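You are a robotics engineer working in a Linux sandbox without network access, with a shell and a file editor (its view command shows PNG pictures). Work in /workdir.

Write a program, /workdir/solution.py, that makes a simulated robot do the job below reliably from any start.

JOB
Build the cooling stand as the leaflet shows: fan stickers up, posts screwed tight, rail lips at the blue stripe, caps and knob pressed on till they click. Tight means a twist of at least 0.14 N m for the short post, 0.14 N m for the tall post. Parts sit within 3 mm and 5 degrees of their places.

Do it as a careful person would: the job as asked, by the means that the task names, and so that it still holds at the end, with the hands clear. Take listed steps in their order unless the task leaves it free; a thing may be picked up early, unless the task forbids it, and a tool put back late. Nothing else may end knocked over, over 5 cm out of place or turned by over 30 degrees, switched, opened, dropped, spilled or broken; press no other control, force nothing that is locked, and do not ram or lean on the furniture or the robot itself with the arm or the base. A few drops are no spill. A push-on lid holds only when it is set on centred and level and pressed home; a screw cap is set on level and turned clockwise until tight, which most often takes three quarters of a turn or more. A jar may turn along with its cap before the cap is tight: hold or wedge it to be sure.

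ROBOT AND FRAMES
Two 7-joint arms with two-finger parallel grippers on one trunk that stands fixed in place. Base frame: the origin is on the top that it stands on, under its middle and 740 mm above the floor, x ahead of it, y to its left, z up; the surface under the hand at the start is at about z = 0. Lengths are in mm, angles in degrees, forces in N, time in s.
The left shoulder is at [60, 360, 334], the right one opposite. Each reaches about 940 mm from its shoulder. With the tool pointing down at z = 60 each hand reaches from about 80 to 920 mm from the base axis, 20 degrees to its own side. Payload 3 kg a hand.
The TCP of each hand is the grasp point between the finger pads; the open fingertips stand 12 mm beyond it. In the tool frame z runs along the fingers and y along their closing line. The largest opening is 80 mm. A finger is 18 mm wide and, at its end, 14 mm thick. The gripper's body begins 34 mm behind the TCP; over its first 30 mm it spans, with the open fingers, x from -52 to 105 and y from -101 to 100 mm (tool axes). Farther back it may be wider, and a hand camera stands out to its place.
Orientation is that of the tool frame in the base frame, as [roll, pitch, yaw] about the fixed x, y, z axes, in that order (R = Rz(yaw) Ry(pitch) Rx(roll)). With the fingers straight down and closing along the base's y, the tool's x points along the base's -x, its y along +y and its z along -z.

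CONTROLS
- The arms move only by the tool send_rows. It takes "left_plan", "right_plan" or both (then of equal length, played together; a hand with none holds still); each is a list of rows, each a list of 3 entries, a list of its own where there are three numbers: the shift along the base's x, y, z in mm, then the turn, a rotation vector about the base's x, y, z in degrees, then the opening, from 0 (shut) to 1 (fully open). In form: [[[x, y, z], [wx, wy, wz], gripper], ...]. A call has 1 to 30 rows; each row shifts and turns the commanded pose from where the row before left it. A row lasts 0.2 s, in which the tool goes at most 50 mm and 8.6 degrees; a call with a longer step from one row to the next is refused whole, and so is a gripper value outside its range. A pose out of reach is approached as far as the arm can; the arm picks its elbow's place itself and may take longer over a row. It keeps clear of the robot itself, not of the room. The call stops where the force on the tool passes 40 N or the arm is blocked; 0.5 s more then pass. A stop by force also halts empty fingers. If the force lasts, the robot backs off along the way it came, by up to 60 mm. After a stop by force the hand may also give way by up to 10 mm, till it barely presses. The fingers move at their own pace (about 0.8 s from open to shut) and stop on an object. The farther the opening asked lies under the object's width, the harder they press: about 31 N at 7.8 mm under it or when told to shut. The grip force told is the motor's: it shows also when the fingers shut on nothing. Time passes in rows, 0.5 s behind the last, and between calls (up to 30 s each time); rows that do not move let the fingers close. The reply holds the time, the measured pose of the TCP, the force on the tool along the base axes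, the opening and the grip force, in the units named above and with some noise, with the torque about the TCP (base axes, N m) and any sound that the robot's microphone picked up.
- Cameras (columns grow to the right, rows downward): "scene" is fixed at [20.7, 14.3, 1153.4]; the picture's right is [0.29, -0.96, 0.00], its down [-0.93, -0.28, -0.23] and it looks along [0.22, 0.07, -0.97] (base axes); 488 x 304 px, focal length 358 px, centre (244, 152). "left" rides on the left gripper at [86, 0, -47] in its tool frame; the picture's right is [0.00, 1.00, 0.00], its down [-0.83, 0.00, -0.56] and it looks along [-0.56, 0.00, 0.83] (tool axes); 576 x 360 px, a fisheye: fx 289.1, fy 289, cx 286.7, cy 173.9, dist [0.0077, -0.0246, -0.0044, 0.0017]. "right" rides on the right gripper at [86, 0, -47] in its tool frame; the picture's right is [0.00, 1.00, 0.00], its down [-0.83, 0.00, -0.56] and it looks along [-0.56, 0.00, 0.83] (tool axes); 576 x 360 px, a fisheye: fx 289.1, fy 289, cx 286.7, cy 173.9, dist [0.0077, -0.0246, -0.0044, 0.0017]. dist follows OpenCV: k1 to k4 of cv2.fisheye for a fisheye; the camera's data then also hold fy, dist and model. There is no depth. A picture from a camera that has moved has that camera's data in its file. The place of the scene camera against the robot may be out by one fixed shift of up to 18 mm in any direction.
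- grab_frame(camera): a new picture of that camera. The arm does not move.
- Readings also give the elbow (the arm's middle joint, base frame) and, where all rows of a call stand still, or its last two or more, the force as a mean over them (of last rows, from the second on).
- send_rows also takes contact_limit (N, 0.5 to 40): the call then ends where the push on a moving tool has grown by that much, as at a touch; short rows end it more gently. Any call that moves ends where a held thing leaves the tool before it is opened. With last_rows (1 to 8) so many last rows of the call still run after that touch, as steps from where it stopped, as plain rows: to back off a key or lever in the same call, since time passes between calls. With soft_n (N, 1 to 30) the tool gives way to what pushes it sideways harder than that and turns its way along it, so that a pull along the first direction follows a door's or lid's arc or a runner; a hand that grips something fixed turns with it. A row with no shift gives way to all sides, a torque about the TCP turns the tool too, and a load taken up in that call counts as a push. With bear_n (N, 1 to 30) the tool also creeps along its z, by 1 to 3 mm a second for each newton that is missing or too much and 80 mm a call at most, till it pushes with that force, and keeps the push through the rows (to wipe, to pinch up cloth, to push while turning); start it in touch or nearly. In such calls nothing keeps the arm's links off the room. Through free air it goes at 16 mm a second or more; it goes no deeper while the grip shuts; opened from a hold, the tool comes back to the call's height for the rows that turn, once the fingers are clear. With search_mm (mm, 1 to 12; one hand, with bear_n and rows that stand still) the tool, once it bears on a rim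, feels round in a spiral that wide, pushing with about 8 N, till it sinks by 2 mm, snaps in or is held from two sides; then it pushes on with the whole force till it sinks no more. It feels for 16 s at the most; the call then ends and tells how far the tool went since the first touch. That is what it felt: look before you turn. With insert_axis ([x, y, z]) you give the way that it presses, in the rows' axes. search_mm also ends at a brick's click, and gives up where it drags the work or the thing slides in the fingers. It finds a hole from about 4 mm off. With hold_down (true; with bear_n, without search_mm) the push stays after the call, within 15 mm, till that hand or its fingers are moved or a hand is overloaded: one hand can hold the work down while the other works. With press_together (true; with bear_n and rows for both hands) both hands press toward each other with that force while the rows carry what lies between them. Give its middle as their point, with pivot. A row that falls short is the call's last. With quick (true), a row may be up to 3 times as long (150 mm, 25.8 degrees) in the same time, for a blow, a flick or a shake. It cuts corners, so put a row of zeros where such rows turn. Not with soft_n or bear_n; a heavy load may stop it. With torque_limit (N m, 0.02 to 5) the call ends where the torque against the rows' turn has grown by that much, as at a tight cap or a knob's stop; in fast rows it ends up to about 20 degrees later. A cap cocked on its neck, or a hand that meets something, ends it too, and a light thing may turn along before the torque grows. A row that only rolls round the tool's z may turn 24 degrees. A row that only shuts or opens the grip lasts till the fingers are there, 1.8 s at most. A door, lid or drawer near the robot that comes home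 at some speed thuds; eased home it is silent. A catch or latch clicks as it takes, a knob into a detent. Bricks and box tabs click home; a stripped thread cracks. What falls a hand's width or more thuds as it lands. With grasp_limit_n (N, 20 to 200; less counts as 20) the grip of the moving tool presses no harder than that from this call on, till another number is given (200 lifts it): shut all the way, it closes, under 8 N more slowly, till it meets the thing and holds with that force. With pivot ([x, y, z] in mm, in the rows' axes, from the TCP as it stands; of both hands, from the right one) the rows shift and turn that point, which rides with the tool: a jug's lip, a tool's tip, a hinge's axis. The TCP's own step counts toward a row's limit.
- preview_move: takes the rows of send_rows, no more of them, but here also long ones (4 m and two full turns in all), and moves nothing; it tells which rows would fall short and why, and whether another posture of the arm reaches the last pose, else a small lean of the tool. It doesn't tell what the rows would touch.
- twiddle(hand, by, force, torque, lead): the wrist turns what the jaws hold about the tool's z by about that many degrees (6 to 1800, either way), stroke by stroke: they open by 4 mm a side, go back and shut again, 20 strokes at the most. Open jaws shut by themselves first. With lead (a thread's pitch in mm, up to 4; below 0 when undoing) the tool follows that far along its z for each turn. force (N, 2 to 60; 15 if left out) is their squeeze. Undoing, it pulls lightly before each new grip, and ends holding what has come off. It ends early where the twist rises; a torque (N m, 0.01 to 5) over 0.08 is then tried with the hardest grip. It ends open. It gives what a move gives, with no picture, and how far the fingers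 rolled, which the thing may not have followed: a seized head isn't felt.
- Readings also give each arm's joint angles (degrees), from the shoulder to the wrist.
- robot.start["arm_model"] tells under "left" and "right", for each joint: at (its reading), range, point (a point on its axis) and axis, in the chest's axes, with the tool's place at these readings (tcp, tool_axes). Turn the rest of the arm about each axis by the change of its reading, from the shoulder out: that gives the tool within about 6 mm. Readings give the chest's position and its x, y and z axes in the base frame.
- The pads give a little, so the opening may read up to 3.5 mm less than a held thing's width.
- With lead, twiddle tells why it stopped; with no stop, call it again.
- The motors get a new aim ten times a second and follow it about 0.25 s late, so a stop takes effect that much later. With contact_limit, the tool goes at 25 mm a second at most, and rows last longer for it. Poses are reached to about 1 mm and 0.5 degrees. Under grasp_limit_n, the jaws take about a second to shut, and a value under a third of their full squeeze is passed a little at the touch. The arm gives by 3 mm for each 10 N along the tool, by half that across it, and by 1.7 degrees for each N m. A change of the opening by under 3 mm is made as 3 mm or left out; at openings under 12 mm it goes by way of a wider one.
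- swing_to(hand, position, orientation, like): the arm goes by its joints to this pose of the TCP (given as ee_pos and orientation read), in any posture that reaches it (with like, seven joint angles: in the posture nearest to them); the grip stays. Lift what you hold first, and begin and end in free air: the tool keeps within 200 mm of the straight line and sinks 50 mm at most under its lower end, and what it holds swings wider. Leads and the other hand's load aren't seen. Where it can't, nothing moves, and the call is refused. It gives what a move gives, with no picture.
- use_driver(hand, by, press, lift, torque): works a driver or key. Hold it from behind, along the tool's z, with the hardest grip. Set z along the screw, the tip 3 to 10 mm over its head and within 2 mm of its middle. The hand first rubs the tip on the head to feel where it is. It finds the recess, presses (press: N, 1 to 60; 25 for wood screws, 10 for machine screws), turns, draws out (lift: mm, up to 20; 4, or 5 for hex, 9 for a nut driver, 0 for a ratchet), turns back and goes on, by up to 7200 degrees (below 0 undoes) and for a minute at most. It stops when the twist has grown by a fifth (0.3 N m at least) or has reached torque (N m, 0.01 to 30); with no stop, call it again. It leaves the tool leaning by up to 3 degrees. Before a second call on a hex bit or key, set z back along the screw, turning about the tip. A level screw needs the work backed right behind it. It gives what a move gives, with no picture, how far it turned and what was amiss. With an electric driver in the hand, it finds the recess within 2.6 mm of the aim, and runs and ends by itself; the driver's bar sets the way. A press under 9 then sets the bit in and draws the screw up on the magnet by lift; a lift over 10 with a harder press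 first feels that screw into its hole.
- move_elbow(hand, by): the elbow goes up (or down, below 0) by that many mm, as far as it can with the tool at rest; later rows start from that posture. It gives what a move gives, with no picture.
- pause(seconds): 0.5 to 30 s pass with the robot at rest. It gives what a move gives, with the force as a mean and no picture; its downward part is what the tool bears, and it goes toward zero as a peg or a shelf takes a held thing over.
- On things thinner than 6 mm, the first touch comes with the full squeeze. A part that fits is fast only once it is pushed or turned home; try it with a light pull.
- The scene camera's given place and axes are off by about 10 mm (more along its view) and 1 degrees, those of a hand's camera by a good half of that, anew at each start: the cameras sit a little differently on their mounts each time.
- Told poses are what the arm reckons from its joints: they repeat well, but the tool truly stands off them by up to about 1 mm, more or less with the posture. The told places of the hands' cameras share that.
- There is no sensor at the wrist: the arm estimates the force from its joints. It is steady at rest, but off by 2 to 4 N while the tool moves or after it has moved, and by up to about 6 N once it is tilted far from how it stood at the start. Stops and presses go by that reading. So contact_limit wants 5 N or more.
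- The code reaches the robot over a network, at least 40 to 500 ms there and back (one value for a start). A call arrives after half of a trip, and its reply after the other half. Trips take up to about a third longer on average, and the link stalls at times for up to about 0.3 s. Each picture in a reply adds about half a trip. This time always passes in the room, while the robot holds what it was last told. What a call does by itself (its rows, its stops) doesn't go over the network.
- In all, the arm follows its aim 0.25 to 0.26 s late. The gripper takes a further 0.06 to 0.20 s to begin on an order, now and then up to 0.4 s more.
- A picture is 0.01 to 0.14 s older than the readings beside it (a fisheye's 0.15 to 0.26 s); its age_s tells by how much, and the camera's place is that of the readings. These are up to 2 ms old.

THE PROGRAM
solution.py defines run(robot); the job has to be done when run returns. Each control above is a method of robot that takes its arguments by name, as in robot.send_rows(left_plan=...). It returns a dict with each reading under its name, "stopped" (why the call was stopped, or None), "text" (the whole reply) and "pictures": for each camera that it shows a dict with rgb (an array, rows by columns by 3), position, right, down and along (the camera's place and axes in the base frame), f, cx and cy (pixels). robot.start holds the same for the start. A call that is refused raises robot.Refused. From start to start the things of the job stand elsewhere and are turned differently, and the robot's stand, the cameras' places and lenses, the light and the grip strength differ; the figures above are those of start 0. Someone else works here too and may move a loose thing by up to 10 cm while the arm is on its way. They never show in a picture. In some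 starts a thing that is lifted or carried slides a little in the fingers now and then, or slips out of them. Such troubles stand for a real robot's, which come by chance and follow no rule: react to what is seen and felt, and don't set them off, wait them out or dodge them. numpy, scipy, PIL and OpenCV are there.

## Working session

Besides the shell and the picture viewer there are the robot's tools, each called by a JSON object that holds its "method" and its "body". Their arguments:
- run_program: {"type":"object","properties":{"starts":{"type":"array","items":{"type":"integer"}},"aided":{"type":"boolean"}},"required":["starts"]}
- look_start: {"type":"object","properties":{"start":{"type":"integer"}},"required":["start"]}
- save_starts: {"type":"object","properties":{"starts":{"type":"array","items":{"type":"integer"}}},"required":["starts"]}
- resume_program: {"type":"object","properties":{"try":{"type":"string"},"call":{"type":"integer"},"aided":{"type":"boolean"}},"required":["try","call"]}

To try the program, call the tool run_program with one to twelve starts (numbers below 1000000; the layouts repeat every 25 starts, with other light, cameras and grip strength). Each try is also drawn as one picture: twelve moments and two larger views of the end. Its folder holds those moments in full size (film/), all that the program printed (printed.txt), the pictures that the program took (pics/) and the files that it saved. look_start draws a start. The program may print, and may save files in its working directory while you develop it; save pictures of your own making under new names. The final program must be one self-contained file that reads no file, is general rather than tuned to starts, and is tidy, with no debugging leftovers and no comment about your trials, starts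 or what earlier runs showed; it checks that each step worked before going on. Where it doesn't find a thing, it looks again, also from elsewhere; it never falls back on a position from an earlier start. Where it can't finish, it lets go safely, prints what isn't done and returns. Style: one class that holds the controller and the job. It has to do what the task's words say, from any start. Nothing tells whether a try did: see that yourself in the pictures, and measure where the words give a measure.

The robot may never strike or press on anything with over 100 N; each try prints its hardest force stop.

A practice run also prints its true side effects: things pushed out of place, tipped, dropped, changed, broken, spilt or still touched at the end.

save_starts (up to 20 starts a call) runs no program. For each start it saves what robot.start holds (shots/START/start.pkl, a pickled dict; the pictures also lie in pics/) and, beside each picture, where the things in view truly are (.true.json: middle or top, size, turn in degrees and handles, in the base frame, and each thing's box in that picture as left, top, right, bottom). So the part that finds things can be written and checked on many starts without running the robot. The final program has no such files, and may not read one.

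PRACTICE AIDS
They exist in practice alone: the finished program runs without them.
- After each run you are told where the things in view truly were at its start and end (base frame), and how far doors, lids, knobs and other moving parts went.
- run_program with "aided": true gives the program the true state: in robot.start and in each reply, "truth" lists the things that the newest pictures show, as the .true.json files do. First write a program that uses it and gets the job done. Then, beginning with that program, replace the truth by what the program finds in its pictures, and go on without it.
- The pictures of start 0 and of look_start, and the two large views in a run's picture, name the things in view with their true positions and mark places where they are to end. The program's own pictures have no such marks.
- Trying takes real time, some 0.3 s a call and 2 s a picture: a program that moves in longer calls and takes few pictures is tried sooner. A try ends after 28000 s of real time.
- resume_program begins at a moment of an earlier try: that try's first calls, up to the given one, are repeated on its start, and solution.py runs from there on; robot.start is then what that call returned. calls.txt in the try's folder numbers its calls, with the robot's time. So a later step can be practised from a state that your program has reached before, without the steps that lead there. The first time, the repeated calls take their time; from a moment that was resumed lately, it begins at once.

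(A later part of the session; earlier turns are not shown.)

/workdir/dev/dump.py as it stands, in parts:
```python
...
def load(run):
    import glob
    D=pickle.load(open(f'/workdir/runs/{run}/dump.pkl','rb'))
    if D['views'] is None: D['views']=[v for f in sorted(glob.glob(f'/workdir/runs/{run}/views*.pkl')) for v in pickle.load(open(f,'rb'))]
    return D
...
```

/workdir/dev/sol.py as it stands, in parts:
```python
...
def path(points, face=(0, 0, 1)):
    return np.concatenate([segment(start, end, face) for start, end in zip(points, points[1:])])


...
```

```bash
cd /workdir && cat src/b_parts.py
```

```text
# ---------------------------------------------------------------------------------------------------- the parts

BEVEL = np.array([0.11, 0.11, 0.27])                # by this much the outline of a round part falls short of its size


def outline(solid):
    """Samples of a solid's edges: rows of point, direction and the normals of the two faces that meet there."""
    pose, half, is_round = solid
    if is_round:
        half = half - BEVEL
        angle = np.radians(np.arange(0, 361, 6 if half[0] > 4 else 15))
        ring = half[0] * np.c_[np.cos(angle), np.sin(angle), 0 * angle]
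    else:
        ring = np.array([(1, 1, 0), (-1, 1, 0), (-1, -1, 0), (1, -1, 0), (1, 1, 0)]) * half
    up = np.array([0, 0, 1.0])
    faces = np.cross(np.diff(ring, axis=0), up)
    rows = []
    for i, face in enumerate(faces):
        rows += [segment(ring[i] + side * half[2] * up, ring[i + 1] + side * half[2] * up, side * up, face)
                 for side in (-1, 1)]
        rows.append(segment(ring[i] - half[2] * up, ring[i] + half[2] * up, faces[i - 1], face, 1.5))
    rows = np.concatenate(rows) @ pose[:3, :3].T
    rows[:, 0] += pose[:3, 3]
    return rows


def segment(start, end, face=(0, 0, 1), other=(0, 0, 0), spacing=3.0):
    """Edge samples along a line. Without a second face it is a mark, seen wherever its face is."""
    start, way = np.array(start, float), np.subtract(end, start)
    count = int(np.ceil(norm(way) / spacing))
    return np.array([(start + way * (i + 0.5) / count, way / norm(way), face, other) for i in range(count)], float)


def path(points, face=(0, 0, 1)):
    return np.concatenate([segment(start, end, face) for start, end in zip(points, points[1:])])


def circle(radius, x, y, z, up=1):
    """Edge samples round a hole or a mark in a face that looks up or down."""
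    angle = np.linspace(0, 2 * np.pi, int(12 + 2 * radius), endpoint=False)
    return np.array([((x + radius * np.cos(a), y + radius * np.sin(a), z), (-np.sin(a), np.cos(a), 0), (0, 0, up),
                      (0, 0, 0)) for a in angle])


def inside(solid):
    """Points spread through a solid."""
    pose, half, _ = solid
    spots = np.array(list(itertools.product(*[np.linspace(-0.6, 0.6, int(np.clip(size / 3, 3, 7))) for size in half])))
    return carry(pose, spots * half)


def skin(solids, count=120):
    """Points spread evenly over the surface of some solids: rows of point and normal."""
    hull = np.vstack([corners(solid) for solid in solids])
    points = qmc.scale(qmc.Halton(3, seed=0).random(6000), hull.min(0) - 1, hull.max(0) + 1)
    points = points[np.abs(distance(solids, points)) < 0.4][:count]
    normals = [10 * (distance(solids, points + step) - distance(solids, points - step)) for step in np.eye(3) / 20]
    return np.stack([points, np.transpose(normals)], axis=1)


def model(colours, solids, marks=(), alike=360, hold=14, badge=0.0, least_up=-2.0, upended=(0, 0, -1)):
    """A kind of part. It looks alike after a turn by `alike`; `hold` is the TCP's height in a grip from above.

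    `badge` is the radius of a sticker or hole that tells its top from its underside. Without one, it counts as turned
    over once the upward share of its z is below `least_up`. `upended` points up when it rests upside down.
    """
    outlines, hulls = list(map(outline, solids)), list(map(corners, solids))
    edges = np.concatenate(outlines + list(marks))
    owner = np.repeat([*range(len(solids))] + [0] * len(marks), [len(rows) for rows in outlines + list(marks)])
    facing = edges[:, 2:] @ Rotation.random(50, 0).apply([0, 0, 1]).T > 0
    cores = np.array([solids[0][0][:3, 3]] + [carry(pose, (0, 0, -half[2] / 2)) for pose, half, _ in solids[1:]])
    return Record(colours=colours.split(), solids=solids, size=2 * solids[0][1], round=solids[0][2], cores=cores,
                  edges=edges, owner=owner, shown=(facing[:, 0] != facing[:, 1]).mean(), skin=skin(solids),
                  body=np.vstack([inside(solid) for solid in solids]), hulls=hulls, hull=np.vstack(hulls),
                  turns=np.arange(0, 360, alike), hold=hold, badge=badge, least_up=least_up, upended=np.array(upended))


def holes(radius, spots, thickness):
    """Both rims of some holes through a flat part."""
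    return [circle(radius, x, y, z, up) for z, up in ((thickness, 1), (0, -1)) for x, y in spots]


def post(colour, length):
    """A post has a peg on top and a threaded hole underneath."""
    return model(colour, [rod(25, 0, length), rod(7.5, length, length + 9)], [circle(3.15, 0, 0, 0, -1)],
                 alike=15, hold=length - 5, least_up=-0.7)


PLATE_TOP, PIN_TOP, STUD_TOP, SHAFT_TOP = 24, 54, 34, 37
FAN_X, STUD_X, STUD_Y = (-75, 0, 75), 128, 72
PINS = [(x + side * 20, side * 20) for x in FAN_X for side in (-1, 1)]
STUDS = [(x, y) for y in (-STUD_Y, STUD_Y) for x in (-STUD_X, STUD_X)]
STRIPE = [(-100, -93, 24), (100, -93, 24), (100, -85, 24), (-100, -85, 24), (-100, -93, 24)]
RIM = [(-149.6, -94.6, 23.8), (149.6, -94.6, 23.8), (149.6, 94.6, 23.8), (-149.6, 94.6, 23.8), (-149.6, -94.6, 23.8)]
FAN_HOLES, RAIL_HOLES = list(itertools.product((-20, 20), (-20, 20))), [(-STUD_X, 0), (STUD_X, 0)]
MODELS = {
    'plate': model('grey', [box(300, 190, 18, PLATE_TOP)],
                   [circle(22, x, 0, PLATE_TOP) for x in FAN_X] + [path(STRIPE), path(RIM)]),
    'fan': model('black orange', [box(50, 50, 0, 15)],
                 [circle(9, 0, 0, 15), circle(23, 0, 0, 15)] + holes(2.5, FAN_HOLES, 15), alike=90, badge=9),
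    'guard': model('grey', [box(50, 50, 0, 8)], [circle(22.5, 0, 0, 8)] + holes(2.5, FAN_HOLES, 8),
                   alike=90, least_up=0),
    'cap': model('red', [rod(12, 0, 13)], [circle(1.9, 0, 0, 0, -1)], alike=15, badge=1.9),
    'knob': model('orange', [rod(20, 0, 16)], [circle(3, 0, 0, 0, -1)], alike=15, badge=3),
    'short post': post('blue', 42),
    'tall post': post('black', 66),
    'lipped rail': model('blue', [box(290, 24, 0, 14), box(36, 4, 14, 28, -90, -10), box(36, 4, 14, 28, 90, -10)],
                         holes(4.75, RAIL_HOLES, 14), upended=(0, -0.574, -0.819)),
    'plain rail': model('black', [box(290, 24, 0, 14)], holes(4.75, RAIL_HOLES, 14), alike=180, least_up=0),
}
PLATE_PARTS = ([rod(4, PLATE_TOP, PIN_TOP, *spot) for spot in PINS] + [rod(6, PLATE_TOP, SHAFT_TOP, STUD_X, 0)]
               + [rod(6, PLATE_TOP, STUD_TOP, *spot) for spot in STUDS])
PLATE_MARKS = [box(204, 12, 23, 24.2, 0, -89)] + [rod(44, 23, 24.2, x) for x in FAN_X]
LEAFLET_BULK = [(frame(roll=60) @ frame((0, 153, -30)), np.array([215, 157, 35.0]), False),
                box(430, 125, 0, 220, 0, 160)]
TIGHT = 0.14                                        # N m, the twist that a post has to bear
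STEPS = 40                                          # the most steps that are spent on one seat


def seats():
    """The places on the plate in the leaflet's order, each with the height of what the part is threaded onto."""
    rows = ([('fan', (x, 0, 24), PIN_TOP) for x in FAN_X] + [('guard', (x, 0, 39), PIN_TOP) for x in FAN_X]
            + [('cap', (x, y, 47), PIN_TOP) for x, y in PINS] + [('knob', (STUD_X, 0, 25.5), SHAFT_TOP)]
            + [('short post' if y < 0 else 'tall post', (x, y, 24), STUD_TOP) for x, y in STUDS]
            + [('lipped rail', (0, -STUD_Y, 66), 75), ('plain rail', (0, STUD_Y, 90), 99)])
    return [Record(kind=kind, pose=frame(spot), depth=top - spot[2], lift=max(top, PIN_TOP) - spot[2] + 30,
                   proud=8 if 'post' in kind else 3.5 if kind in ('cap', 'knob') else 2.5,
                   screwed='post' in kind, pressed=kind in ('cap', 'knob'), part=None, done=False)
            for kind, spot, top in rows]


def resting_poses(kind):
    """For each way in which a part may lie, its poses at all headings, with its middle over the origin."""
    model = MODELS[kind]
    step = 2 if model.size[0] > 100 else 15
    groups = [[frame(yaw=yaw) for yaw in range(0, min(360 // len(model.turns), 180), step)]]
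    if 'post' in kind:
        groups.append([frame(yaw=yaw, pitch=90) for yaw in range(0, 360, step)])
    return [[nudged(pose, -middle(model, pose)) for pose in poses] for poses in groups]


def upright(pose):
    return pose[2, 2] > 0.9


def middle(model, pose):
    return (pose @ model.solids[0][0])[:3, 3]


def apart(part, model, pose):
    """How far a model at a pose is from the middle of a part."""
    return distance(placed(model.solids, pose), middle(part.model, part.pose)[None])[0]


def resting(model, pose, floor=0.0):
    """The pose lowered onto a level surface."""
    return raised(pose, floor + 0.3 - carry(pose, model.hull)[:, 2].min())


def footing(model, pose):
    """What points up in the part's frame once it has toppled to rest, and how near it is to a tipping point."""
    up = pose[2, :3]
    axes = np.array([up * [1, 1, 0] + 1e-9, up * [0, 0, 1] + 1e-9]) if model.round else np.diag(up + 1e-9)
    loads = norm(axes / model.size, axis=1)
    best, second = np.argsort(-loads)[:2]
    up = model.upended if axes[best, 2] < 0 else axes[best]
    return up / norm(up), loads[second] / loads[best]


def levelled(model, pose):
    """The pose turned about the part's middle, as it would topple."""
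    up = pose[:3, :3] @ footing(model, pose)[0]
    axis = np.cross(up, (0, 0, 1))
    spin = axis * np.degrees(np.arctan2(norm(axis), up[2])) / (norm(axis) + 1e-12)
    return altered(pose, np.r_[0, 0, 0, spin], frame(middle(model, pose)))


def lean_of(model, pose):
    return norm(difference(pose, levelled(model, pose))[1])


def overturned(model, pose):
    return altered(pose, (0, 0, 0, 180, 0, 0), pose @ model.solids[0][0])


def settled(model, pose):
    """The pose in which the part comes to rest when it is let go on the table."""
    return resting(model, levelled(model, pose))


def stands(model, pose):
    return upright(levelled(model, pose))


# ---------------------------------------------------------------------------------------------------- grips and pushes

FINGER_ROOM, HOVER, DOWN = 5, 60, [0, 0, -1]
TILTS = ((0,), (15, -15), (30, -30), (45,), (55, -32))              # of the hand, in the order in which they are tried
EASY_TILTS = sum(TILTS[:3], ())
FLIPS = ((-32, 58), (50, -40), (-25, 48))                           # pairs of tilts that turn a part onto its next face
SHOVES = list(itertools.product(range(0, 360, 90), EASY_TILTS + TILTS[3]))      # yaws and tilts of a pushing hand
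UNDERHAND = ((180, 32), (0, -32))                                   # the same with the fingertips ahead, as a wedge
RAKES = [frame((-12, 0, 0), side) @ frame((-4, 0, 1.8), 0, -slope) @ frame((145, 0, 0), end)
         for side in (-90, 90) for slope in (18, 30) for end in (0, 180)]       # a held rail, ready to push along x
ROLL = 29                                                           # how far the hand can lean sideways at the table
STROKE = range(15, 121, 15)                                         # the angles along one stroke of screwing
COST, HARD = attrgetter('cost'), 30


def headroom(tilt):
    """How high over a level surface the TCP of a tilted hand has to stay."""
    return np.interp(tilt, (-45, -32, -15, 0, 15, 45, 52, 60), (33.5, 17.3, 16, 14, 16, 17, 18.5, 24))


def tilt_of(tool):
    return np.degrees(np.arctan2(tool[2, 0], -tool[2, 2]))


def release_pose(rest, grip):
    """The part's pose when it is let go: at rest, unless the hand cannot come down that far."""
    tool = rest @ grip
    return raised(rest, max(headroom(tilt_of(tool)) - tool[2, 3], 0))


def section(model, grip):
    """Where the part begins and ends along the closing line, as far as it lies between the fingers."""
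    body, *others = (carry(inv(grip), hull) for hull in model.hulls)
    across = np.vstack([body] + [hull for hull in others if hull[:, 0].min() < 14 and hull[:, 0].max() > -14])[:, 1]
    return across.min(), across.max()


def span(model, grip):
    return np.ptp(section(model, grip))


def easiest(options):
    """The option that costs least, or None if all are too hard."""
    return min((option for option in options if option.cost < HARD), key=COST, default=None)


def pairs_of(tilts):
    """Tilts for taking a part and for setting it down the same way up."""
    return [(tilt, tilt) for tilt in tilts]


def facings(model, pose):
    """The headings along which a part at rest can be taken or pushed."""
    level = abs(pose[2, 2]) > 0.7
    return heading(pose[:, 0 if level else 2]) + np.arange(0, 360, 15 if model.round and level else 90)


def swept(model, pose, shift):
    """Points on a part's edges, at steps along a straight way."""
    return carry(pose, model.edges[::3, 0]) + np.linspace(0, shift, 13)[:, None]


def grips(model, pose, tilt, after, twist=0, offset=0, rise=0, lean=0):
    """Tool poses in the part's frame that take it with one tilt to its faces and can set it down with another.

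    In a tight spot the grip may be twisted, offset by a share of the way to the part's end, higher, or lean sideways.
    """
    pose = settled(model, pose)
    hull, side, level = carry(pose, model.hull), np.sign(after - tilt), abs(pose[2, 2]) > 0.7
    centre, floor, top = middle(model, pose), hull[:, 2].min(), hull[:, 2].max()
    height = floor + rise + max(model.hold if upright(pose) else centre[2] - floor, headroom(tilt))
    if height - 14.5 > (centre[2] - 3 if model.round and not level else top - 5):
        return []
    yaws, half = facings(model, pose) + twist, model.size[0 if level else 2] / 2
    if side and not level:
        yaws = [yaws[1 + side]]
    along = -side * np.clip(headroom(after) + 1 - half, 0, half - 1)
    if not side and tilt in TILTS[-1]:
        along = np.sign(tilt) * min(0.72 * min(half, model.size[0] / 2) + 1, 19)
    found = []
    for yaw in yaws:
        ahead = turn('z', yaw)[:, 0]
        tool = tool_frame(np.r_[centre[:2], height] + (along + offset * np.ptp(hull @ ahead) / 2) * ahead, yaw, tilt)
        tool = nudged(tool, (0, 0, 0), lean * ahead)
        across = section(model, inv(pose) @ tool)
        if np.ptp(across) < 76 and (distance(placed(model.solids, pose), carry(tool, HAND_BODY[:, :3]))
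                                    > HAND_BODY[:, 3] + 2).all():
            found.append(inv(pose) @ tool @ frame((0, np.mean(across), 0)))
    return [grip for grip in found if not side or lands_well(model, grip, after)]


def odd_grips(model, pose, lanes):
    """Sets of (twist, offset, rise, lean) for a part that the usual grips do not reach, the mildest first.

    A small part may also be taken square to the headings of some narrow lanes.
    """
    square, small = model.size[0] > 100 or (model.round and upright(pose)), model.size.max() <= 20
    twists = [0] if square else [0, 15, -15, 30, -30, 45] if small else [0, 15, -15]
    twists += [(lane - facings(model, pose)[0] + 45) % 90 - 45 for lane in lanes if small]
    offsets = np.linspace(-0.7, 0.7, 7) * (1.25 if lanes and small else 1)
    leans = [(0, 0), (1.4, 0), (4.5, 8), (4.5, -8)]
    leans += [(0, lean) for lean in (-40, -20, 20, 40) if lean_of(model, pose) > 12]
    changes = [(twist, offset, *lean) for twist in twists for offset in offsets for lean in leans]
    oddness = np.round(np.abs(changes) @ (1 / 30, 4, 1 / 2, 1 / 20))
    return [np.array(changes)[oddness == step] for step in np.unique(oddness)]


def fingertips(yaw, tilt):
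    """The shut hand, ready to push along x."""
    tool, points = tool_frame((0, 0, headroom(tilt)), yaw, tilt), finger_points(0)
    return nudged(tool, (-carry(tool, points[points[:, 3] == 1, :3])[:, 0].max(), 0, 0))


def push_of(part, pose, yaw, length, lead, cost):
    """A push over the table along a heading, which begins by some lead behind the part."""
    way = frame((*middle(part.model, pose)[:2], 0), yaw)
    back = section(part.model, inv(pose) @ way @ frame(yaw=-90))[0]
    return Record(part=part, behind=way @ frame((back - lead, 0, 0)), lead=lead * way[:3, 0], cost=cost + lead / 20,
                  shift=(length + lead) * way[:3, 0])


def tipping_edge(pose):
    """For a rail on its side, a frame whose z is the edge over which it tips onto its underside."""
    return frame((*pose[:2, 3], 0), heading(-pose[:, 2]), 0, -90)


def lands_well(model, grip, tilt):
    """Whether a part that is let go from a tilted hand has only a little way to fall, and no doubt which way."""
    rest = resting(model, tool_frame((0, 0, 0), 0, tilt) @ inv(grip))
    fall = release_pose(rest, grip)[2, 3] - rest[2, 3]
    return footing(model, rest)[1] < 0.5 and fall < 7 and middle(model, rest)[2] < 40
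```

```bash
cd /workdir && cat src/d_motion.py
```

```text
# ---------------------------------------------------------------------------------------------------- the controller

class StandBuilder:
    """Drives both arms, keeps track of where things are, and builds the stand.

    A step that does not work raises RuntimeError; `build` then backs off and goes on from what is known by then.
    """

    def __init__(self, robot):
        self.robot = robot
        self.now = dict(robot.start)
        self.limits = np.array(robot.start['arm_model']['right']['range'])
        self.jaws = dict.fromkeys(HANDS, 1.0)
        self.held = dict.fromkeys(HANDS)
        self.free_air = dict.fromkeys(HANDS, 0.0)       # the height from which each hand last came straight down
        self.tare = dict.fromkeys(HANDS, 0.0)           # the weight that it bore there
        self.lens, self.mount = {}, {}                  # each camera's told place in its hand, and how far that is off
        self.tint = {}                                  # the table's colour as each camera sees it
        self.plate = self.leaflet = None
        self.edges = LEAST_EDGES
        self.seats = seats()
        self.parts, self.clutter = [], []
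        self.lost = []                                  # where parts were last seen that have to be looked for
        self.surveys, self.surveyed = 0, False
        self.clicked = False
        self.stances = {}                               # what `stance` has worked out since things last moved
        self.shunned, self.taken_spots = [], []         # tool poses and spots on the table that gave trouble
        self.chance = np.random.default_rng(0)

    # ------------------------------------------------------------------------------------------ readings and rows

    def pose(self, hand):
        roll, pitch, yaw = self.now[hand + '_orientation']
        return frame(self.now[hand + '_ee_pos'], yaw, pitch, roll)

    def joints(self, hand):
        return np.array(self.now[hand + '_joint angles'])

    def opening(self, hand):
        return self.now[hand + '_gripper_width']

    def weight(self, hand):
        return -self.now[hand + '_contact_force'][2]

    def note(self, reply):
        """Takes in the robot's reply to a move. Tells whether the move ran to its end."""
        self.now = reply
        self.clicked |= 'snap' in reply['text'].partition('heard')[2].partition('\n')[0]
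        for hand, part in self.held.items():
            if part and (self.opening(hand) < part.width - 6 or 'left the tool' in reply['text']):
                self.held[hand], part.pose = None, self.pose(hand) @ part.grasp
                self.lose(part, f'slipped out of the {hand} hand', [FAR])
        return not reply['stopped'] and 'out of reach' not in reply['text']

    def lose(self, part, why, reaches=(NEAR, FAR)):
        """Gives up the present step, since the part has to be looked for."""
        self.forget(part, reaches)
        raise RuntimeError(f'the {part.kind} {why}')

    def forget(self, part, reaches=(NEAR, FAR)):
        """Notes that a part has to be looked for, within each of the reaches in turn."""
        self.parts = [other for other in self.parts if other is not part]
        self.lost.append(Record(kind=part.kind, spot=middle(part.model, part.pose), reaches=reaches))
        for seat in self.seats:
            if seat.part is part:
                seat.part, seat.done = None, False

    def plan(self, hand, rows):
        return {hand + '_plan': [[shift.tolist(), spin.tolist(), self.jaws[hand]] for shift, spin in rows]}

    def send(self, hand, rows, **options):
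        """Plays rows of (shift, spin). Tells whether nothing stopped them."""
        return all(self.note(self.robot.send_rows(**self.plan(hand, rows[i:i + 30]), **options))
                   for i in range(0, len(rows), 30))

    def rows_to(self, hand, goal, step):
        shift, spin = difference(self.pose(hand), goal)
        count = int(max(1, np.ceil(norm(shift) / step), np.ceil(norm(spin) / 8)))
        return [(shift / count, spin / count)] * count

    def glide(self, hand, goal, tries=1):
        """Goes straight to a pose through free air, and corrects while the measured pose is off."""
        for _ in range(tries):
            if not self.send(hand, self.rows_to(hand, goal, 20) + STILL):
                raise RuntimeError(f'the {hand} hand was held up')
            if norm((goal - self.pose(hand))[:2, 3]) < 0.45:
                return

    def lower(self, hand, goal, step):
        """Feels its way down to a pose. Gives the height by which the hand stays above it."""
        for _ in range(3):
            before = self.pose(hand)[2, 3]
            if self.send(hand, self.rows_to(hand, goal, step) + STILL, contact_limit=10):
                break
            if before - self.pose(hand)[2, 3] < 1.5:
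                break
        return self.pose(hand)[2, 3] - goal[2, 3]

    def rise(self, hand):
        """Draws the hand back up into free air."""
        pose, way = self.pose(hand), raised if self.held[hand] else backed
        height, self.free_air[hand] = self.free_air[hand] - pose[2, 3], 0
        if height > 5:
            self.send(hand, self.rows_to(hand, way(pose, height), 15) + STILL)

    def allows(self, hand, rows):
        """Whether the robot can play the rows in full."""
        return 'fall short' not in self.robot.preview_move(**self.plan(hand, rows))['text']

    def grip(self, hand, width):
        self.jaws[hand] = float(np.clip(width / 80, 0, 1))
        self.send(hand, STILL)

    # ------------------------------------------------------------------------------------------ keeping clear

    def room(self):
        """The walls and the leaflet. Until the leaflet is found, the whole back of the table counts as taken."""
        walls = [box(3000, 200, 0, 2000, 0, self.edges[0] - 100), box(200, 3000, 0, 2000, TABLE_BACK + 95)]
        if self.leaflet is not None:
            return walls + placed(LEAFLET_BULK, self.leaflet)
        return walls + [solid for y in (-400, 0, 400) for solid in placed(LEAFLET_BULK, frame((470, y, 0), -90))]

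    def fixtures(self):
        return self.room() + CAMERA_STAND + ARM_BASE['left'] + ARM_BASE['right']

    def things(self, without=()):
        """The plate and the parts that are not in a hand."""
        solids = [solid for part in self.parts if not any(part is other for other in (*without, *self.held.values()))
                  for solid in placed(part.model.solids, part.pose)]
        if self.plate is not None:
            solids += placed(MODELS['plate'].solids + PLATE_PARTS, self.plate)
        return solids + self.clutter

    def arm_gap(self, hand, links, other_joints):
        """How far the arm's links stay from the room, from the robot and from the things on the table."""
        points = arm_points(links)
        far = ARM_LINKS >= 3
        heights = points[..., 2] - ARM_RADII
        gaps = [(distance(self.room() + CAMERA_STAND + ARM_BASE[OTHER[hand]], points) - ARM_RADII).min(-1),
                (distance(ARM_BASE[hand], points[:, far]) - ARM_RADII[far]).min(-1), heights.min(-1) - 30,
                (distance([BASE_COLUMNS[hand == 'left']], points) - ARM_RADII).min(-1) - 22,
                sphere_gap(points, ARM_RADII, *arm_spheres(OTHER[hand], other_joints)) - 10]
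        if heights.min() < 140:
            gaps.append((distance(self.things(), points[:, far]) - ARM_RADII[far]).min(-1))
        return np.minimum.reduce(gaps)

    def self_gap(self, links, shape):
        """How far the wrist, the hand and its load stay from the shoulder and the upper arm."""
        points = arm_points(links)
        outer = np.concatenate([points[:, -5:], on_link(links[-1], shape)], axis=1)
        inner = ARM_LINKS <= 1
        gaps = norm(outer[:, :, None] - points[:, None, inner], axis=-1) - ARM_RADII[inner]
        return (gaps.min(2) - np.r_[ARM_RADII[-5:] + (22, 22, 0, 0, 0), shape[:, 3]]).min(1) - 8

    def fixed_gap(self, points, radii, without=()):
        """How far spheres stay from the things, the room and the robot's bases, which bulge out over their feet."""
        bulge = np.where(radii > 4, radii + 28, 22 * ramp(points[..., 2], 15, 60))
        return np.minimum.reduce([distance(self.things(without), points) - radii,
                                  distance(BASE_COLUMNS, points) - bulge,
                                  distance(self.fixtures(), points) - radii - 4]).min(-1)

    def hand_gap(self, hand, points, radii, other_joints, without=()):
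        """How far spheres on the hand stay from everything but the table."""
        return np.minimum(self.fixed_gap(points, radii, without),
                          sphere_gap(points, radii, *arm_spheres(OTHER[hand], other_joints)) - 10)

    def strain(self, hand, joints):
        """What speaks against each posture: joints near their ends, an elbow swung out, a singular arm, little room."""
        links = arm_frames(hand, joints)
        gap = np.minimum(self.arm_gap(hand, links, parked(OTHER[hand], links[-1][0][0])),
                         self.self_gap(links, HAND_BODY[-7:]))
        spare = np.minimum(joints - self.limits[:, 0], self.limits[:, 1] - joints)
        jacobian = np.stack([np.c_[np.cross(axes[..., 2], links[-1][0] - origin) / 300, axes[..., 2]]
                             for origin, axes in links[:7]], axis=1)
        weakest = np.linalg.svd(jacobian, compute_uv=False)[:, -1]
        cost = ((np.maximum(25 - spare, 0) / 12) ** 2).sum(1) + (0.15 / weakest) ** 2 + (joints[:, 2] / 70) ** 2 \
            + (joints[:, 4] / 130) ** 2 + (np.maximum(45 - gap, 0) / 25) ** 2
        return np.where(gap > 5, cost, np.inf)

    def reach(self, hand, poses):
        """The cost of a straight run through the poses, and the postures in which it best begins and ends."""
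        first = track = cost = None
        for pose in poses:
            joints = postures(hand, pose, self.limits)
            if not len(joints):
                return np.inf, None
            strain = self.strain(hand, joints)
            if first is None:
                first, track, cost = joints, joints, strain
                continue
            jumps = cdist(track, joints)
            nearest = jumps.argmin(1)
            track, cost = joints[nearest], np.maximum(cost, strain[nearest]) + (jumps.min(1) / 50) ** 4
        best = (cost + norm(first - self.joints(hand), axis=1) / (50 if self.held[hand] else 500)).argmin()
        return (cost[best], np.array([first[best], track[best]])) if cost[best] < 25 else (np.inf, None)

    def way_gaps(self, hand, joints, other=None):
        """The least gap of arm, hand and load in each of the postures."""
        shape = np.vstack([HAND_BODY, finger_points(self.opening(hand))[::2]])
        part = self.held[hand]
        if part is not None:
            edge = part.model.edges[:, 0]
            load = carry(part.grasp, edge[np.linspace(0, len(edge) - 1, 60).astype(int)])
            shape = np.vstack([shape, np.c_[load, np.full(len(load), 2)]])
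        links = arm_frames(hand, joints)
        points, other = on_link(links[-1], shape), self.joints(OTHER[hand]) if other is None else other
        return np.minimum.reduce([self.arm_gap(hand, links, other) + 10, self.self_gap(links, shape) + 10,
                                  self.hand_gap(hand, points, shape[:, 3], other),
                                  (points[..., 2] - shape[:, 3]).min(1) - 10])

    def way_is_clear(self, hand, start, end):
        """Whether a swing of all joints from one posture to another keeps clear; near its ends it may be as tight."""
        joints = np.linspace(start, end, int(np.abs(end - start).max() / 4) + 3)
        gaps, share = self.way_gaps(hand, joints), np.linspace(0, 1, len(joints))
        wanted = np.minimum(22, np.minimum(gaps[0] + 60 * share, gaps[-1] + 60 * (1 - share)) - 6)
        return bool((gaps >= np.maximum(wanted, min(gaps[0], gaps[-1], 2) - 1)).all())

    def stops(self, hand, start, goal):
        """Postures that a way may pass through: over its ends and its line, drawn back, and scattered between."""
        ends, wishes = [tool_pose(hand, start), tool_pose(hand, goal)], []
        for pose, joints in zip(ends, (start, goal)):
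            outward = (pose[:3, 3] - SHOULDER * (MIRROR if hand == 'left' else 1)) * [1, 1, 0]
            shifts = [out * outward / norm(outward) + [0, 0, up]
                      for out, up in ((0, 35), (0, 70), (0, 180), (60, 40), (130, 130), (-110, 110))]
            wishes += [(nudged(pose, shift), joints) for shift in shifts]
        shift, spin = difference(*ends)
        for share, out, up in itertools.product((0.25, 0.5, 0.75), (0, 90), (15, 50)):
            wishes.append((nudged(ends[0], share * shift + [out, 0, up], share * spin), start + share * (goal - start)))
        options = [(postures(hand, pose, self.limits), joints) for pose, joints in wishes]
        stops = [found[norm(found - joints, axis=1).argmin()] for found, joints in options if len(found)]
        drawn = [np.r_[np.clip(mix[0] + mix[2], -20, 50), HOME[1:6], mix[6]] for mix in np.linspace(start, goal, 3)]
        drawn += [np.r_[end[0], np.clip(end[1], -60, -10), end[2], 125, end[4], 80, end[6]] for end in (start, goal)]
        stops += drawn + [(stop + end) / 2 for stop in drawn for end in (start, goal)]
        yield stops
        chance = np.random.default_rng(0)
        scattered = np.array(stops)[chance.integers(len(stops), size=80)] + chance.normal(0, 20, (80, 7))
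        yield stops + list(np.clip(scattered, self.limits[:, 0] + 6, self.limits[:, 1] - 6))

    def route(self, hand, goal):
        """Postures that lead to the goal by clear swings, or None. A part is carried low where there is a choice."""
        start = self.joints(hand)
        if not self.held[hand] and self.way_is_clear(hand, start, goal):
            return [goal]
        wanted = np.clip(self.way_gaps(hand, np.array([start, goal])).min(), 12, 25)
        for stops in self.stops(hand, start, goal):
            stops = np.vstack([start, goal, np.array(stops)[self.way_gaps(hand, np.array(stops)) >= wanted]])
            queue, done = [(0.0, 0.0, [0])], set()
            while queue:
                _, length, way = heapq.heappop(queue)
                if way[-1] in done or (len(way) > 1 and not self.way_is_clear(hand, *stops[way[-2:]])):
                    continue
                if way[-1] == 1:
                    return stops[way[1:]]
                done.add(way[-1])
                peaks = arm_frames(hand, np.linspace(stops[way[-1]], stops, 5))[-1][0][..., 2].max(0)
                lengths = length + 15 + norm(stops - stops[way[-1]], axis=1) * (np.maximum(peaks / 130, 1) ** 2
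                                                                                if self.held[hand] else 1)
                for i in set(range(len(stops))) - done:
                    ahead = 1.3 * norm(stops[i] - goal) + 15 * (i != 1)
                    heapq.heappush(queue, (lengths[i] + ahead, lengths[i], way + [i]))
        return None

    def swing(self, hand, goal, splits=3):
        """Swings to a posture; in halves where the tool would stray or the robot would choose another posture."""
        start, pose = self.joints(hand), tool_pose(hand, goal)
        links = arm_frames(hand, np.linspace(start, goal, 13))
        elbow, wrist, tcp = links[3][0], links[5][0], links[-1][0]
        stray = norm(tcp - np.linspace(tcp[0], tcp[-1], 13), axis=1).max()
        sinks = (tcp[:, 2].min() < min(tcp[0, 2], tcp[-1, 2]) - 30
                 or elbow[-1, 2] < min(elbow[0, 2] - 40, wrist[-1, 2] + 30))
        if not splits or (stray < 130 and not sinks):
            angles = Rotation.from_matrix(pose[:3, :3]).as_euler('xyz', degrees=True)
            try:
                reply = self.robot.swing_to(hand=hand, position=pose[:3, 3].tolist(), orientation=angles.tolist(),
                                            like=goal.tolist())
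            except self.robot.Refused:
                if not splits:
                    return self.glide(hand, pose)
            else:
                if not self.note(reply) or norm(arm_frames(hand, self.joints(hand))[3][0] - elbow[-1]) > 70:
                    raise RuntimeError(f'the {hand} arm did not reach its posture')
                return
        self.swing(hand, (start + goal) / 2, splits - 1)
        self.swing(hand, goal, splits - 1)

    def follow(self, hand, goal):
        way = self.route(hand, goal)
        if way is None:
            raise RuntimeError(f'the {hand} arm finds no clear way')
        for stop in way:
            self.swing(hand, stop)

    def make_way(self, hand, track, later=()):
        """Parks the other arm so that it leaves room for some postures, and if it can for later ones as well."""
        def room(rest, postures):
            return min(sphere_gap(*arm_spheres(hand, joints), *arm_spheres(other, rest)) for joints in postures)

        other, both = OTHER[hand], [*track, *later]
        rests = [parked(other, tool_pose(hand, joints)[:3, 3]) for joints in both]
        enough = min(room(rests[0], track) - 2, 50)
        rests = [self.joints(other)] * bool(self.pose(other)[2, 3] > 450) + rests
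        rest = max((rest for rest in rests if room(rest, track) > enough), key=lambda rest: min(room(rest, both), 50))
        if np.abs(self.joints(other) - rest).max() > 4:
            if self.route(other, rest) is None:
                self.follow(hand, np.r_[WAITING, self.joints(hand)[6]])
            self.follow(other, rest)

    def travel(self, hand, track, later=()):
        """Takes the other arm out of the way, then swings to the first of some postures."""
        self.make_way(hand, track, later)
        self.follow(hand, track[0])

    def visit(self, hand, poses):
        """Travels to the easiest of the poses. Tells whether one could be reached."""
        options = [self.reach(hand, [pose]) for pose in poses]
        for _, track in sorted((option for option in options if option[1] is not None), key=lambda o: o[0]):
            if self.way_gaps(hand, track, parked(OTHER[hand], tool_pose(hand, track[0])[:3, 3]))[0] > 15:
                try:
                    self.travel(hand, track)
                    return True
                except RuntimeError:
                    continue
        return False
```

```bash
cd /workdir
python - <<'E'
import json,glob,sys,numpy as np
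sys.path.insert(0,'dev')
import sol
from sol import *
for f in glob.glob('shots/16/pics/*.true.json'):
    d=json.load(open(f))
    for t in (d if isinstance(d,list) else d.get('things',[])):
        if 'rail' in json.dumps(t): print(f,t)
c=json.load(open('runs/037_start316/pics/1190_right.json'))
R=np.array([c['right'],c['down'],c['along']]).T
def ray(px):
    import cv2
    K=np.array([[c['f'],0,c['cx']],[0,c['fy'],c['cy']],[0,0,1]])
    u=cv2.fisheye.undistortPoints(np.array([[px]],float),K,np.array(c['dist']))[0,0]
    return R@np.r_[u,1]
for px in ((402/1.5,416/1.5),(404/1.5,437/1.5)):
    r=ray(px);p=np.array(c['position']);print(p+r*(14-p[2])/r[2])
E
sed -n 1,80p dev/dbg.py; cat dev/exp_fast.py
```

```text
shots/16/pics/000_scene.true.json {'name': 'lipped rail', 'centre': [573.0, 259.0, 14.0], 'size': [290.0, 24.0, 28.0], 'yaw': 107.0, 'tilt': 0, 'foot_top_z': [0.0, 28.0], 'box': [146, 98, 200, 121]}
shots/16/pics/000_scene.true.json {'name': 'plain rail', 'centre': [460.0, -410.0, 7.0], 'size': [290.0, 24.0, 14.0], 'yaw': -89.0, 'tilt': 0, 'foot_top_z': [0.0, 14.0], 'box': [272, 106, 326, 118]}
shots/16/pics/000_right.true.json {'name': 'lipped rail', 'centre': [573.0, 259.0, 14.0], 'size': [290.0, 24.0, 28.0], 'yaw': 107.0, 'tilt': 0, 'foot_top_z': [0.0, 28.0], 'box': [565, 139, 603, 172]}
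shots/16/pics/000_right.true.json {'name': 'plain rail', 'centre': [460.0, -410.0, 7.0], 'size': [290.0, 24.0, 14.0], 'yaw': -89.0, 'tilt': 0, 'foot_top_z': [0.0, 14.0], 'box': [258, 71, 452, 102]}
shots/16/pics/000_left.true.json {'name': 'lipped rail', 'centre': [573.0, 259.0, 14.0], 'size': [290.0, 24.0, 28.0], 'yaw': 107.0, 'tilt': 0, 'foot_top_z': [0.0, 28.0], 'box': [366, 69, 538, 155]}
shots/16/pics/000_left.true.json {'name': 'plain rail', 'centre': [460.0, -410.0, 7.0], 'size': [290.0, 24.0, 14.0], 'yaw': -89.0, 'tilt': 0, 'foot_top_z': [0.0, 14.0], 'box': [-9, 31, 100, 90]}
[ 472.22443505 -342.55239018   14.        ]
[ 471.79073417 -325.73319556   14.        ]


import pickle, time, traceback, sys
np.set_printoptions(suppress=True,precision=1,linewidth=190)
LOG=open('debug.log','w')
def log(*a): print(*a,file=LOG,flush=True)
class Logger:
    def __init__(s,robot): s.robot=robot; s.start=robot.start; s.Refused=robot.Refused; s.n=0; s.last=None
    def __getattr__(s,name):
        def call(**k):
            s.n+=1; d={a:(b if not a.endswith('plan') else (len(b),np.sum([x[0] for x in b],0).round(1).tolist(),np.sum([x[1] for x in b],0).round(1).tolist(),round(b[-1][2],2))) for a,b in k.items()}
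            d={a:np.round(b).astype(int).tolist() if isinstance(b,list) else b for a,b in d.items()}
            head=f"  #{s.n} {name} {' '.join(f'{a[:6]}={b}' for a,b in d.items())}"
            try: r=getattr(s.robot,name)(**k)
            except s.Refused as e: log(head,'REFUSED',e); raise
            h=k.get('hand') or ('left' if 'left_plan' in k else 'right')
            if name=='grab_frame': s.last=r
            if h+'_ee_pos' in r:
                extra=[l for l in r['text'].split('\n') if not l.startswith(('stops so far','hardest press','left_','right_','chest','t:','left joints','right joints','head'))]
                log(head,f"-> t{r['t']} {r[h+'_ee_pos']} {r[h+'_orientation']} F{r[h+'_contact_force']} T{r[h+'_torque'][2]} w{r[h+'_gripper_width']} g{r[h+'_grip_force']} q{np.round(r[h+'_joint angles']).astype(int).tolist()} {' | '.join(extra)}")
            else: log(head, r['text'][:300] if 'fall short' in r.get('text','') else '')
            return r
        return call
_fit=fit_pose
KIND={id(m):k for k,m in MODELS.items()}
FITS=[]; VIEWS=[]; SEEKS=[]
def fit_pose(views,model,pose,spread,pivot=None,blockers=()):
    f=_fit(views,model,pose,spread,pivot,blockers); who=sys._getframe(1).f_code.co_name
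    if who in ('close_in','find_in_hand','find_seat','check_seat'):
        log(f' fit {who} {KIND[id(model)]} v{views[0].n} x{f.x} d{f.doubt[:3]} share {f.share:.2f} n{f.count} fill {f.filled:.2f}')
        FITS.append((who,[v.n for v in views],KIND[id(model)],pose,spread,pivot,list(blockers),f.pose))
    return f
def tell(m):
    if not m: return str(m)
    a=m.action.__name__; t=f"{a} {m.part.kind} at {middle(m.part.model,m.part.pose).round()} {m.hand[0]}{m.cost:.0f}"
    if a in ('shove','rake'): return t+f" {m.push.part.kind if a=='rake' else ''} by {m.push.shift.round()} tilt {tilt_of(getattr(m.push,'pose',m.part.pose)@m.grip):.0f}"
    return t+f" {m.tilts}"+(f" {m.rest[:3,3].round()}" if a=='set_down' else '')
def brief(p): return (p.kind,middle(p.model,p.pose).round().astype(int).tolist(),p.pose[2,:3].round(2).tolist() if p.pose[2,2]<.999 else 'up')+(('SEATED',) if p.seated else ())
class Dbg(StandBuilder):
    def look(s,hand):
        v=super().look(hand); v.n=len(VIEWS); v.hand=hand; v.truth=s.robot.last.get('truth'); log(f' view {v.n}')
        d={k:x for k,x in vars(v).items() if k not in ('colours','gradients')}; d['rgb']=cv2.imencode('.png',d['rgb'].astype(np.uint8))[1]; VIEWS.append(d)
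        return v
    def state(s): return dict(plate=s.plate,leaflet=s.leaflet,edges=s.edges,clutter=list(s.clutter),parts=[(p.kind,p.pose,p.seated) for p in s.parts],seats=[next((i for i,p in enumerate(s.parts) if p is t.part),None) for t in s.seats])
    def survey(s):
        old=list(s.parts); rec=dict(s.state(),kind=None,first=len(VIEWS),call=s.robot.n); super().survey(); SEEKS.append(dict(rec,last=len(VIEWS),found=s.state()))
        log(f'SURVEY #{s.robot.n} plate',s.plate[:2,3],round(heading(s.plate[:,0]),1),[brief(p) for p in s.parts if not any(p is o for o in old)] if old else f'{len(s.parts)} parts, leaflet {s.leaflet is not None}')
    def seek(s,lost):
        s.rated=None; old=list(s.parts); rec=dict(s.state(),kind=lost.kind,spot=lost.spot,first=len(VIEWS),call=s.robot.n); t0=time.process_time(); super().seek(lost); SEEKS.append(dict(rec,last=len(VIEWS),found=s.state()))
        log(f'SEEK {len(SEEKS)-1} #{s.robot.n} v{rec["first"]}-{len(VIEWS)-1} {time.process_time()-t0:.0f}s',lost.kind,lost.spot.round(),lost.reaches,s.rated,[brief(p) for p in s.parts if not any(p is o for o in old)])
    def search(s,*a):
        r=super().search(*a); s.rated=(round(float(r[1]),1),middle(MODELS[a[1]],r[0]).round().tolist()); return r
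    def show(s,tag,m,seat):
        if m: log(f'{tag} #{s.robot.n}',tell(m))
        return m
    def next_move(s,seat): return s.show('MOVE',super().next_move(seat),seat)
    def onward(s,h,seat): return s.show('ONWARD',super().onward(h,seat),seat)
    def stroke(s,h,axis,angle):
        t=super().stroke(h,axis,angle); log(f' stroke {angle} twist {t:.2f}'); return t
    def attempt(s,action,*a):
        try: action(*a); return True
        except (RuntimeError,s.robot.Refused) as e: log(f'TROUBLE #{s.robot.n} v{len(VIEWS)-1}',e)
        except Exception as e: log(f'TROUBLE BUG #{s.robot.n}',traceback.format_exc())
        return False
    def finish(s,t0):
        log('END',s.now['t'],f'{time.time()-t0:.0f}s real {time.process_time():.0f}s cpu',s.robot.n,'calls','left:',[t.kind for t in s.seats if not t.done])
        for k in range(0,len(VIEWS),80): pickle.dump(VIEWS[k:k+80],open(f'views{k//80}.pkl','wb'))
        pickle.dump(dict(views=None,fits=FITS,seeks=SEEKS,tint=s.tint,mount=s.mount,start={k:v for k,v in s.robot.start.items() if k!='pictures'}),open('dump.pkl','wb'))
BUILDER=Dbg
def run(robot):
    s=BUILDER(Logger(robot)); t0=time.time()
    try: s.build()
    finally: s.finish(t0)

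class Exp(Dbg):
    flipped=False; tricked=0
    def survey(s):
        super().survey()
        if not s.flipped:
            s.flipped=True
            for p in s.parts:
                if 'post' in p.kind and not upright(p.pose): p.pose=overturned(p.model,p.pose)
    def thread_on(s,move):
        super().thread_on(move)
        if move.seat.screwed and s.tricked<2:
            s.tricked+=1; h,p,t=move.hand,move.part,move.seat
            axis=frame((s.pose(h)@p.grasp)[:3,3]); s.send(h,s.rows_round(h,axis,-s.turning_room(h,p,axis,-1,30)))
            t.part=None; p.seated=False
            if s.tricked==2: s.let_go(h); p.pose=raised(p.pose,4)
            raise RuntimeError('injected: judged not on')
    def build(s):
        s.seats=[t for t in s.seats]
        for t in s.seats: t.done=not t.screwed and t.kind!='fan'
        super().build()
BUILDER=Exp
```

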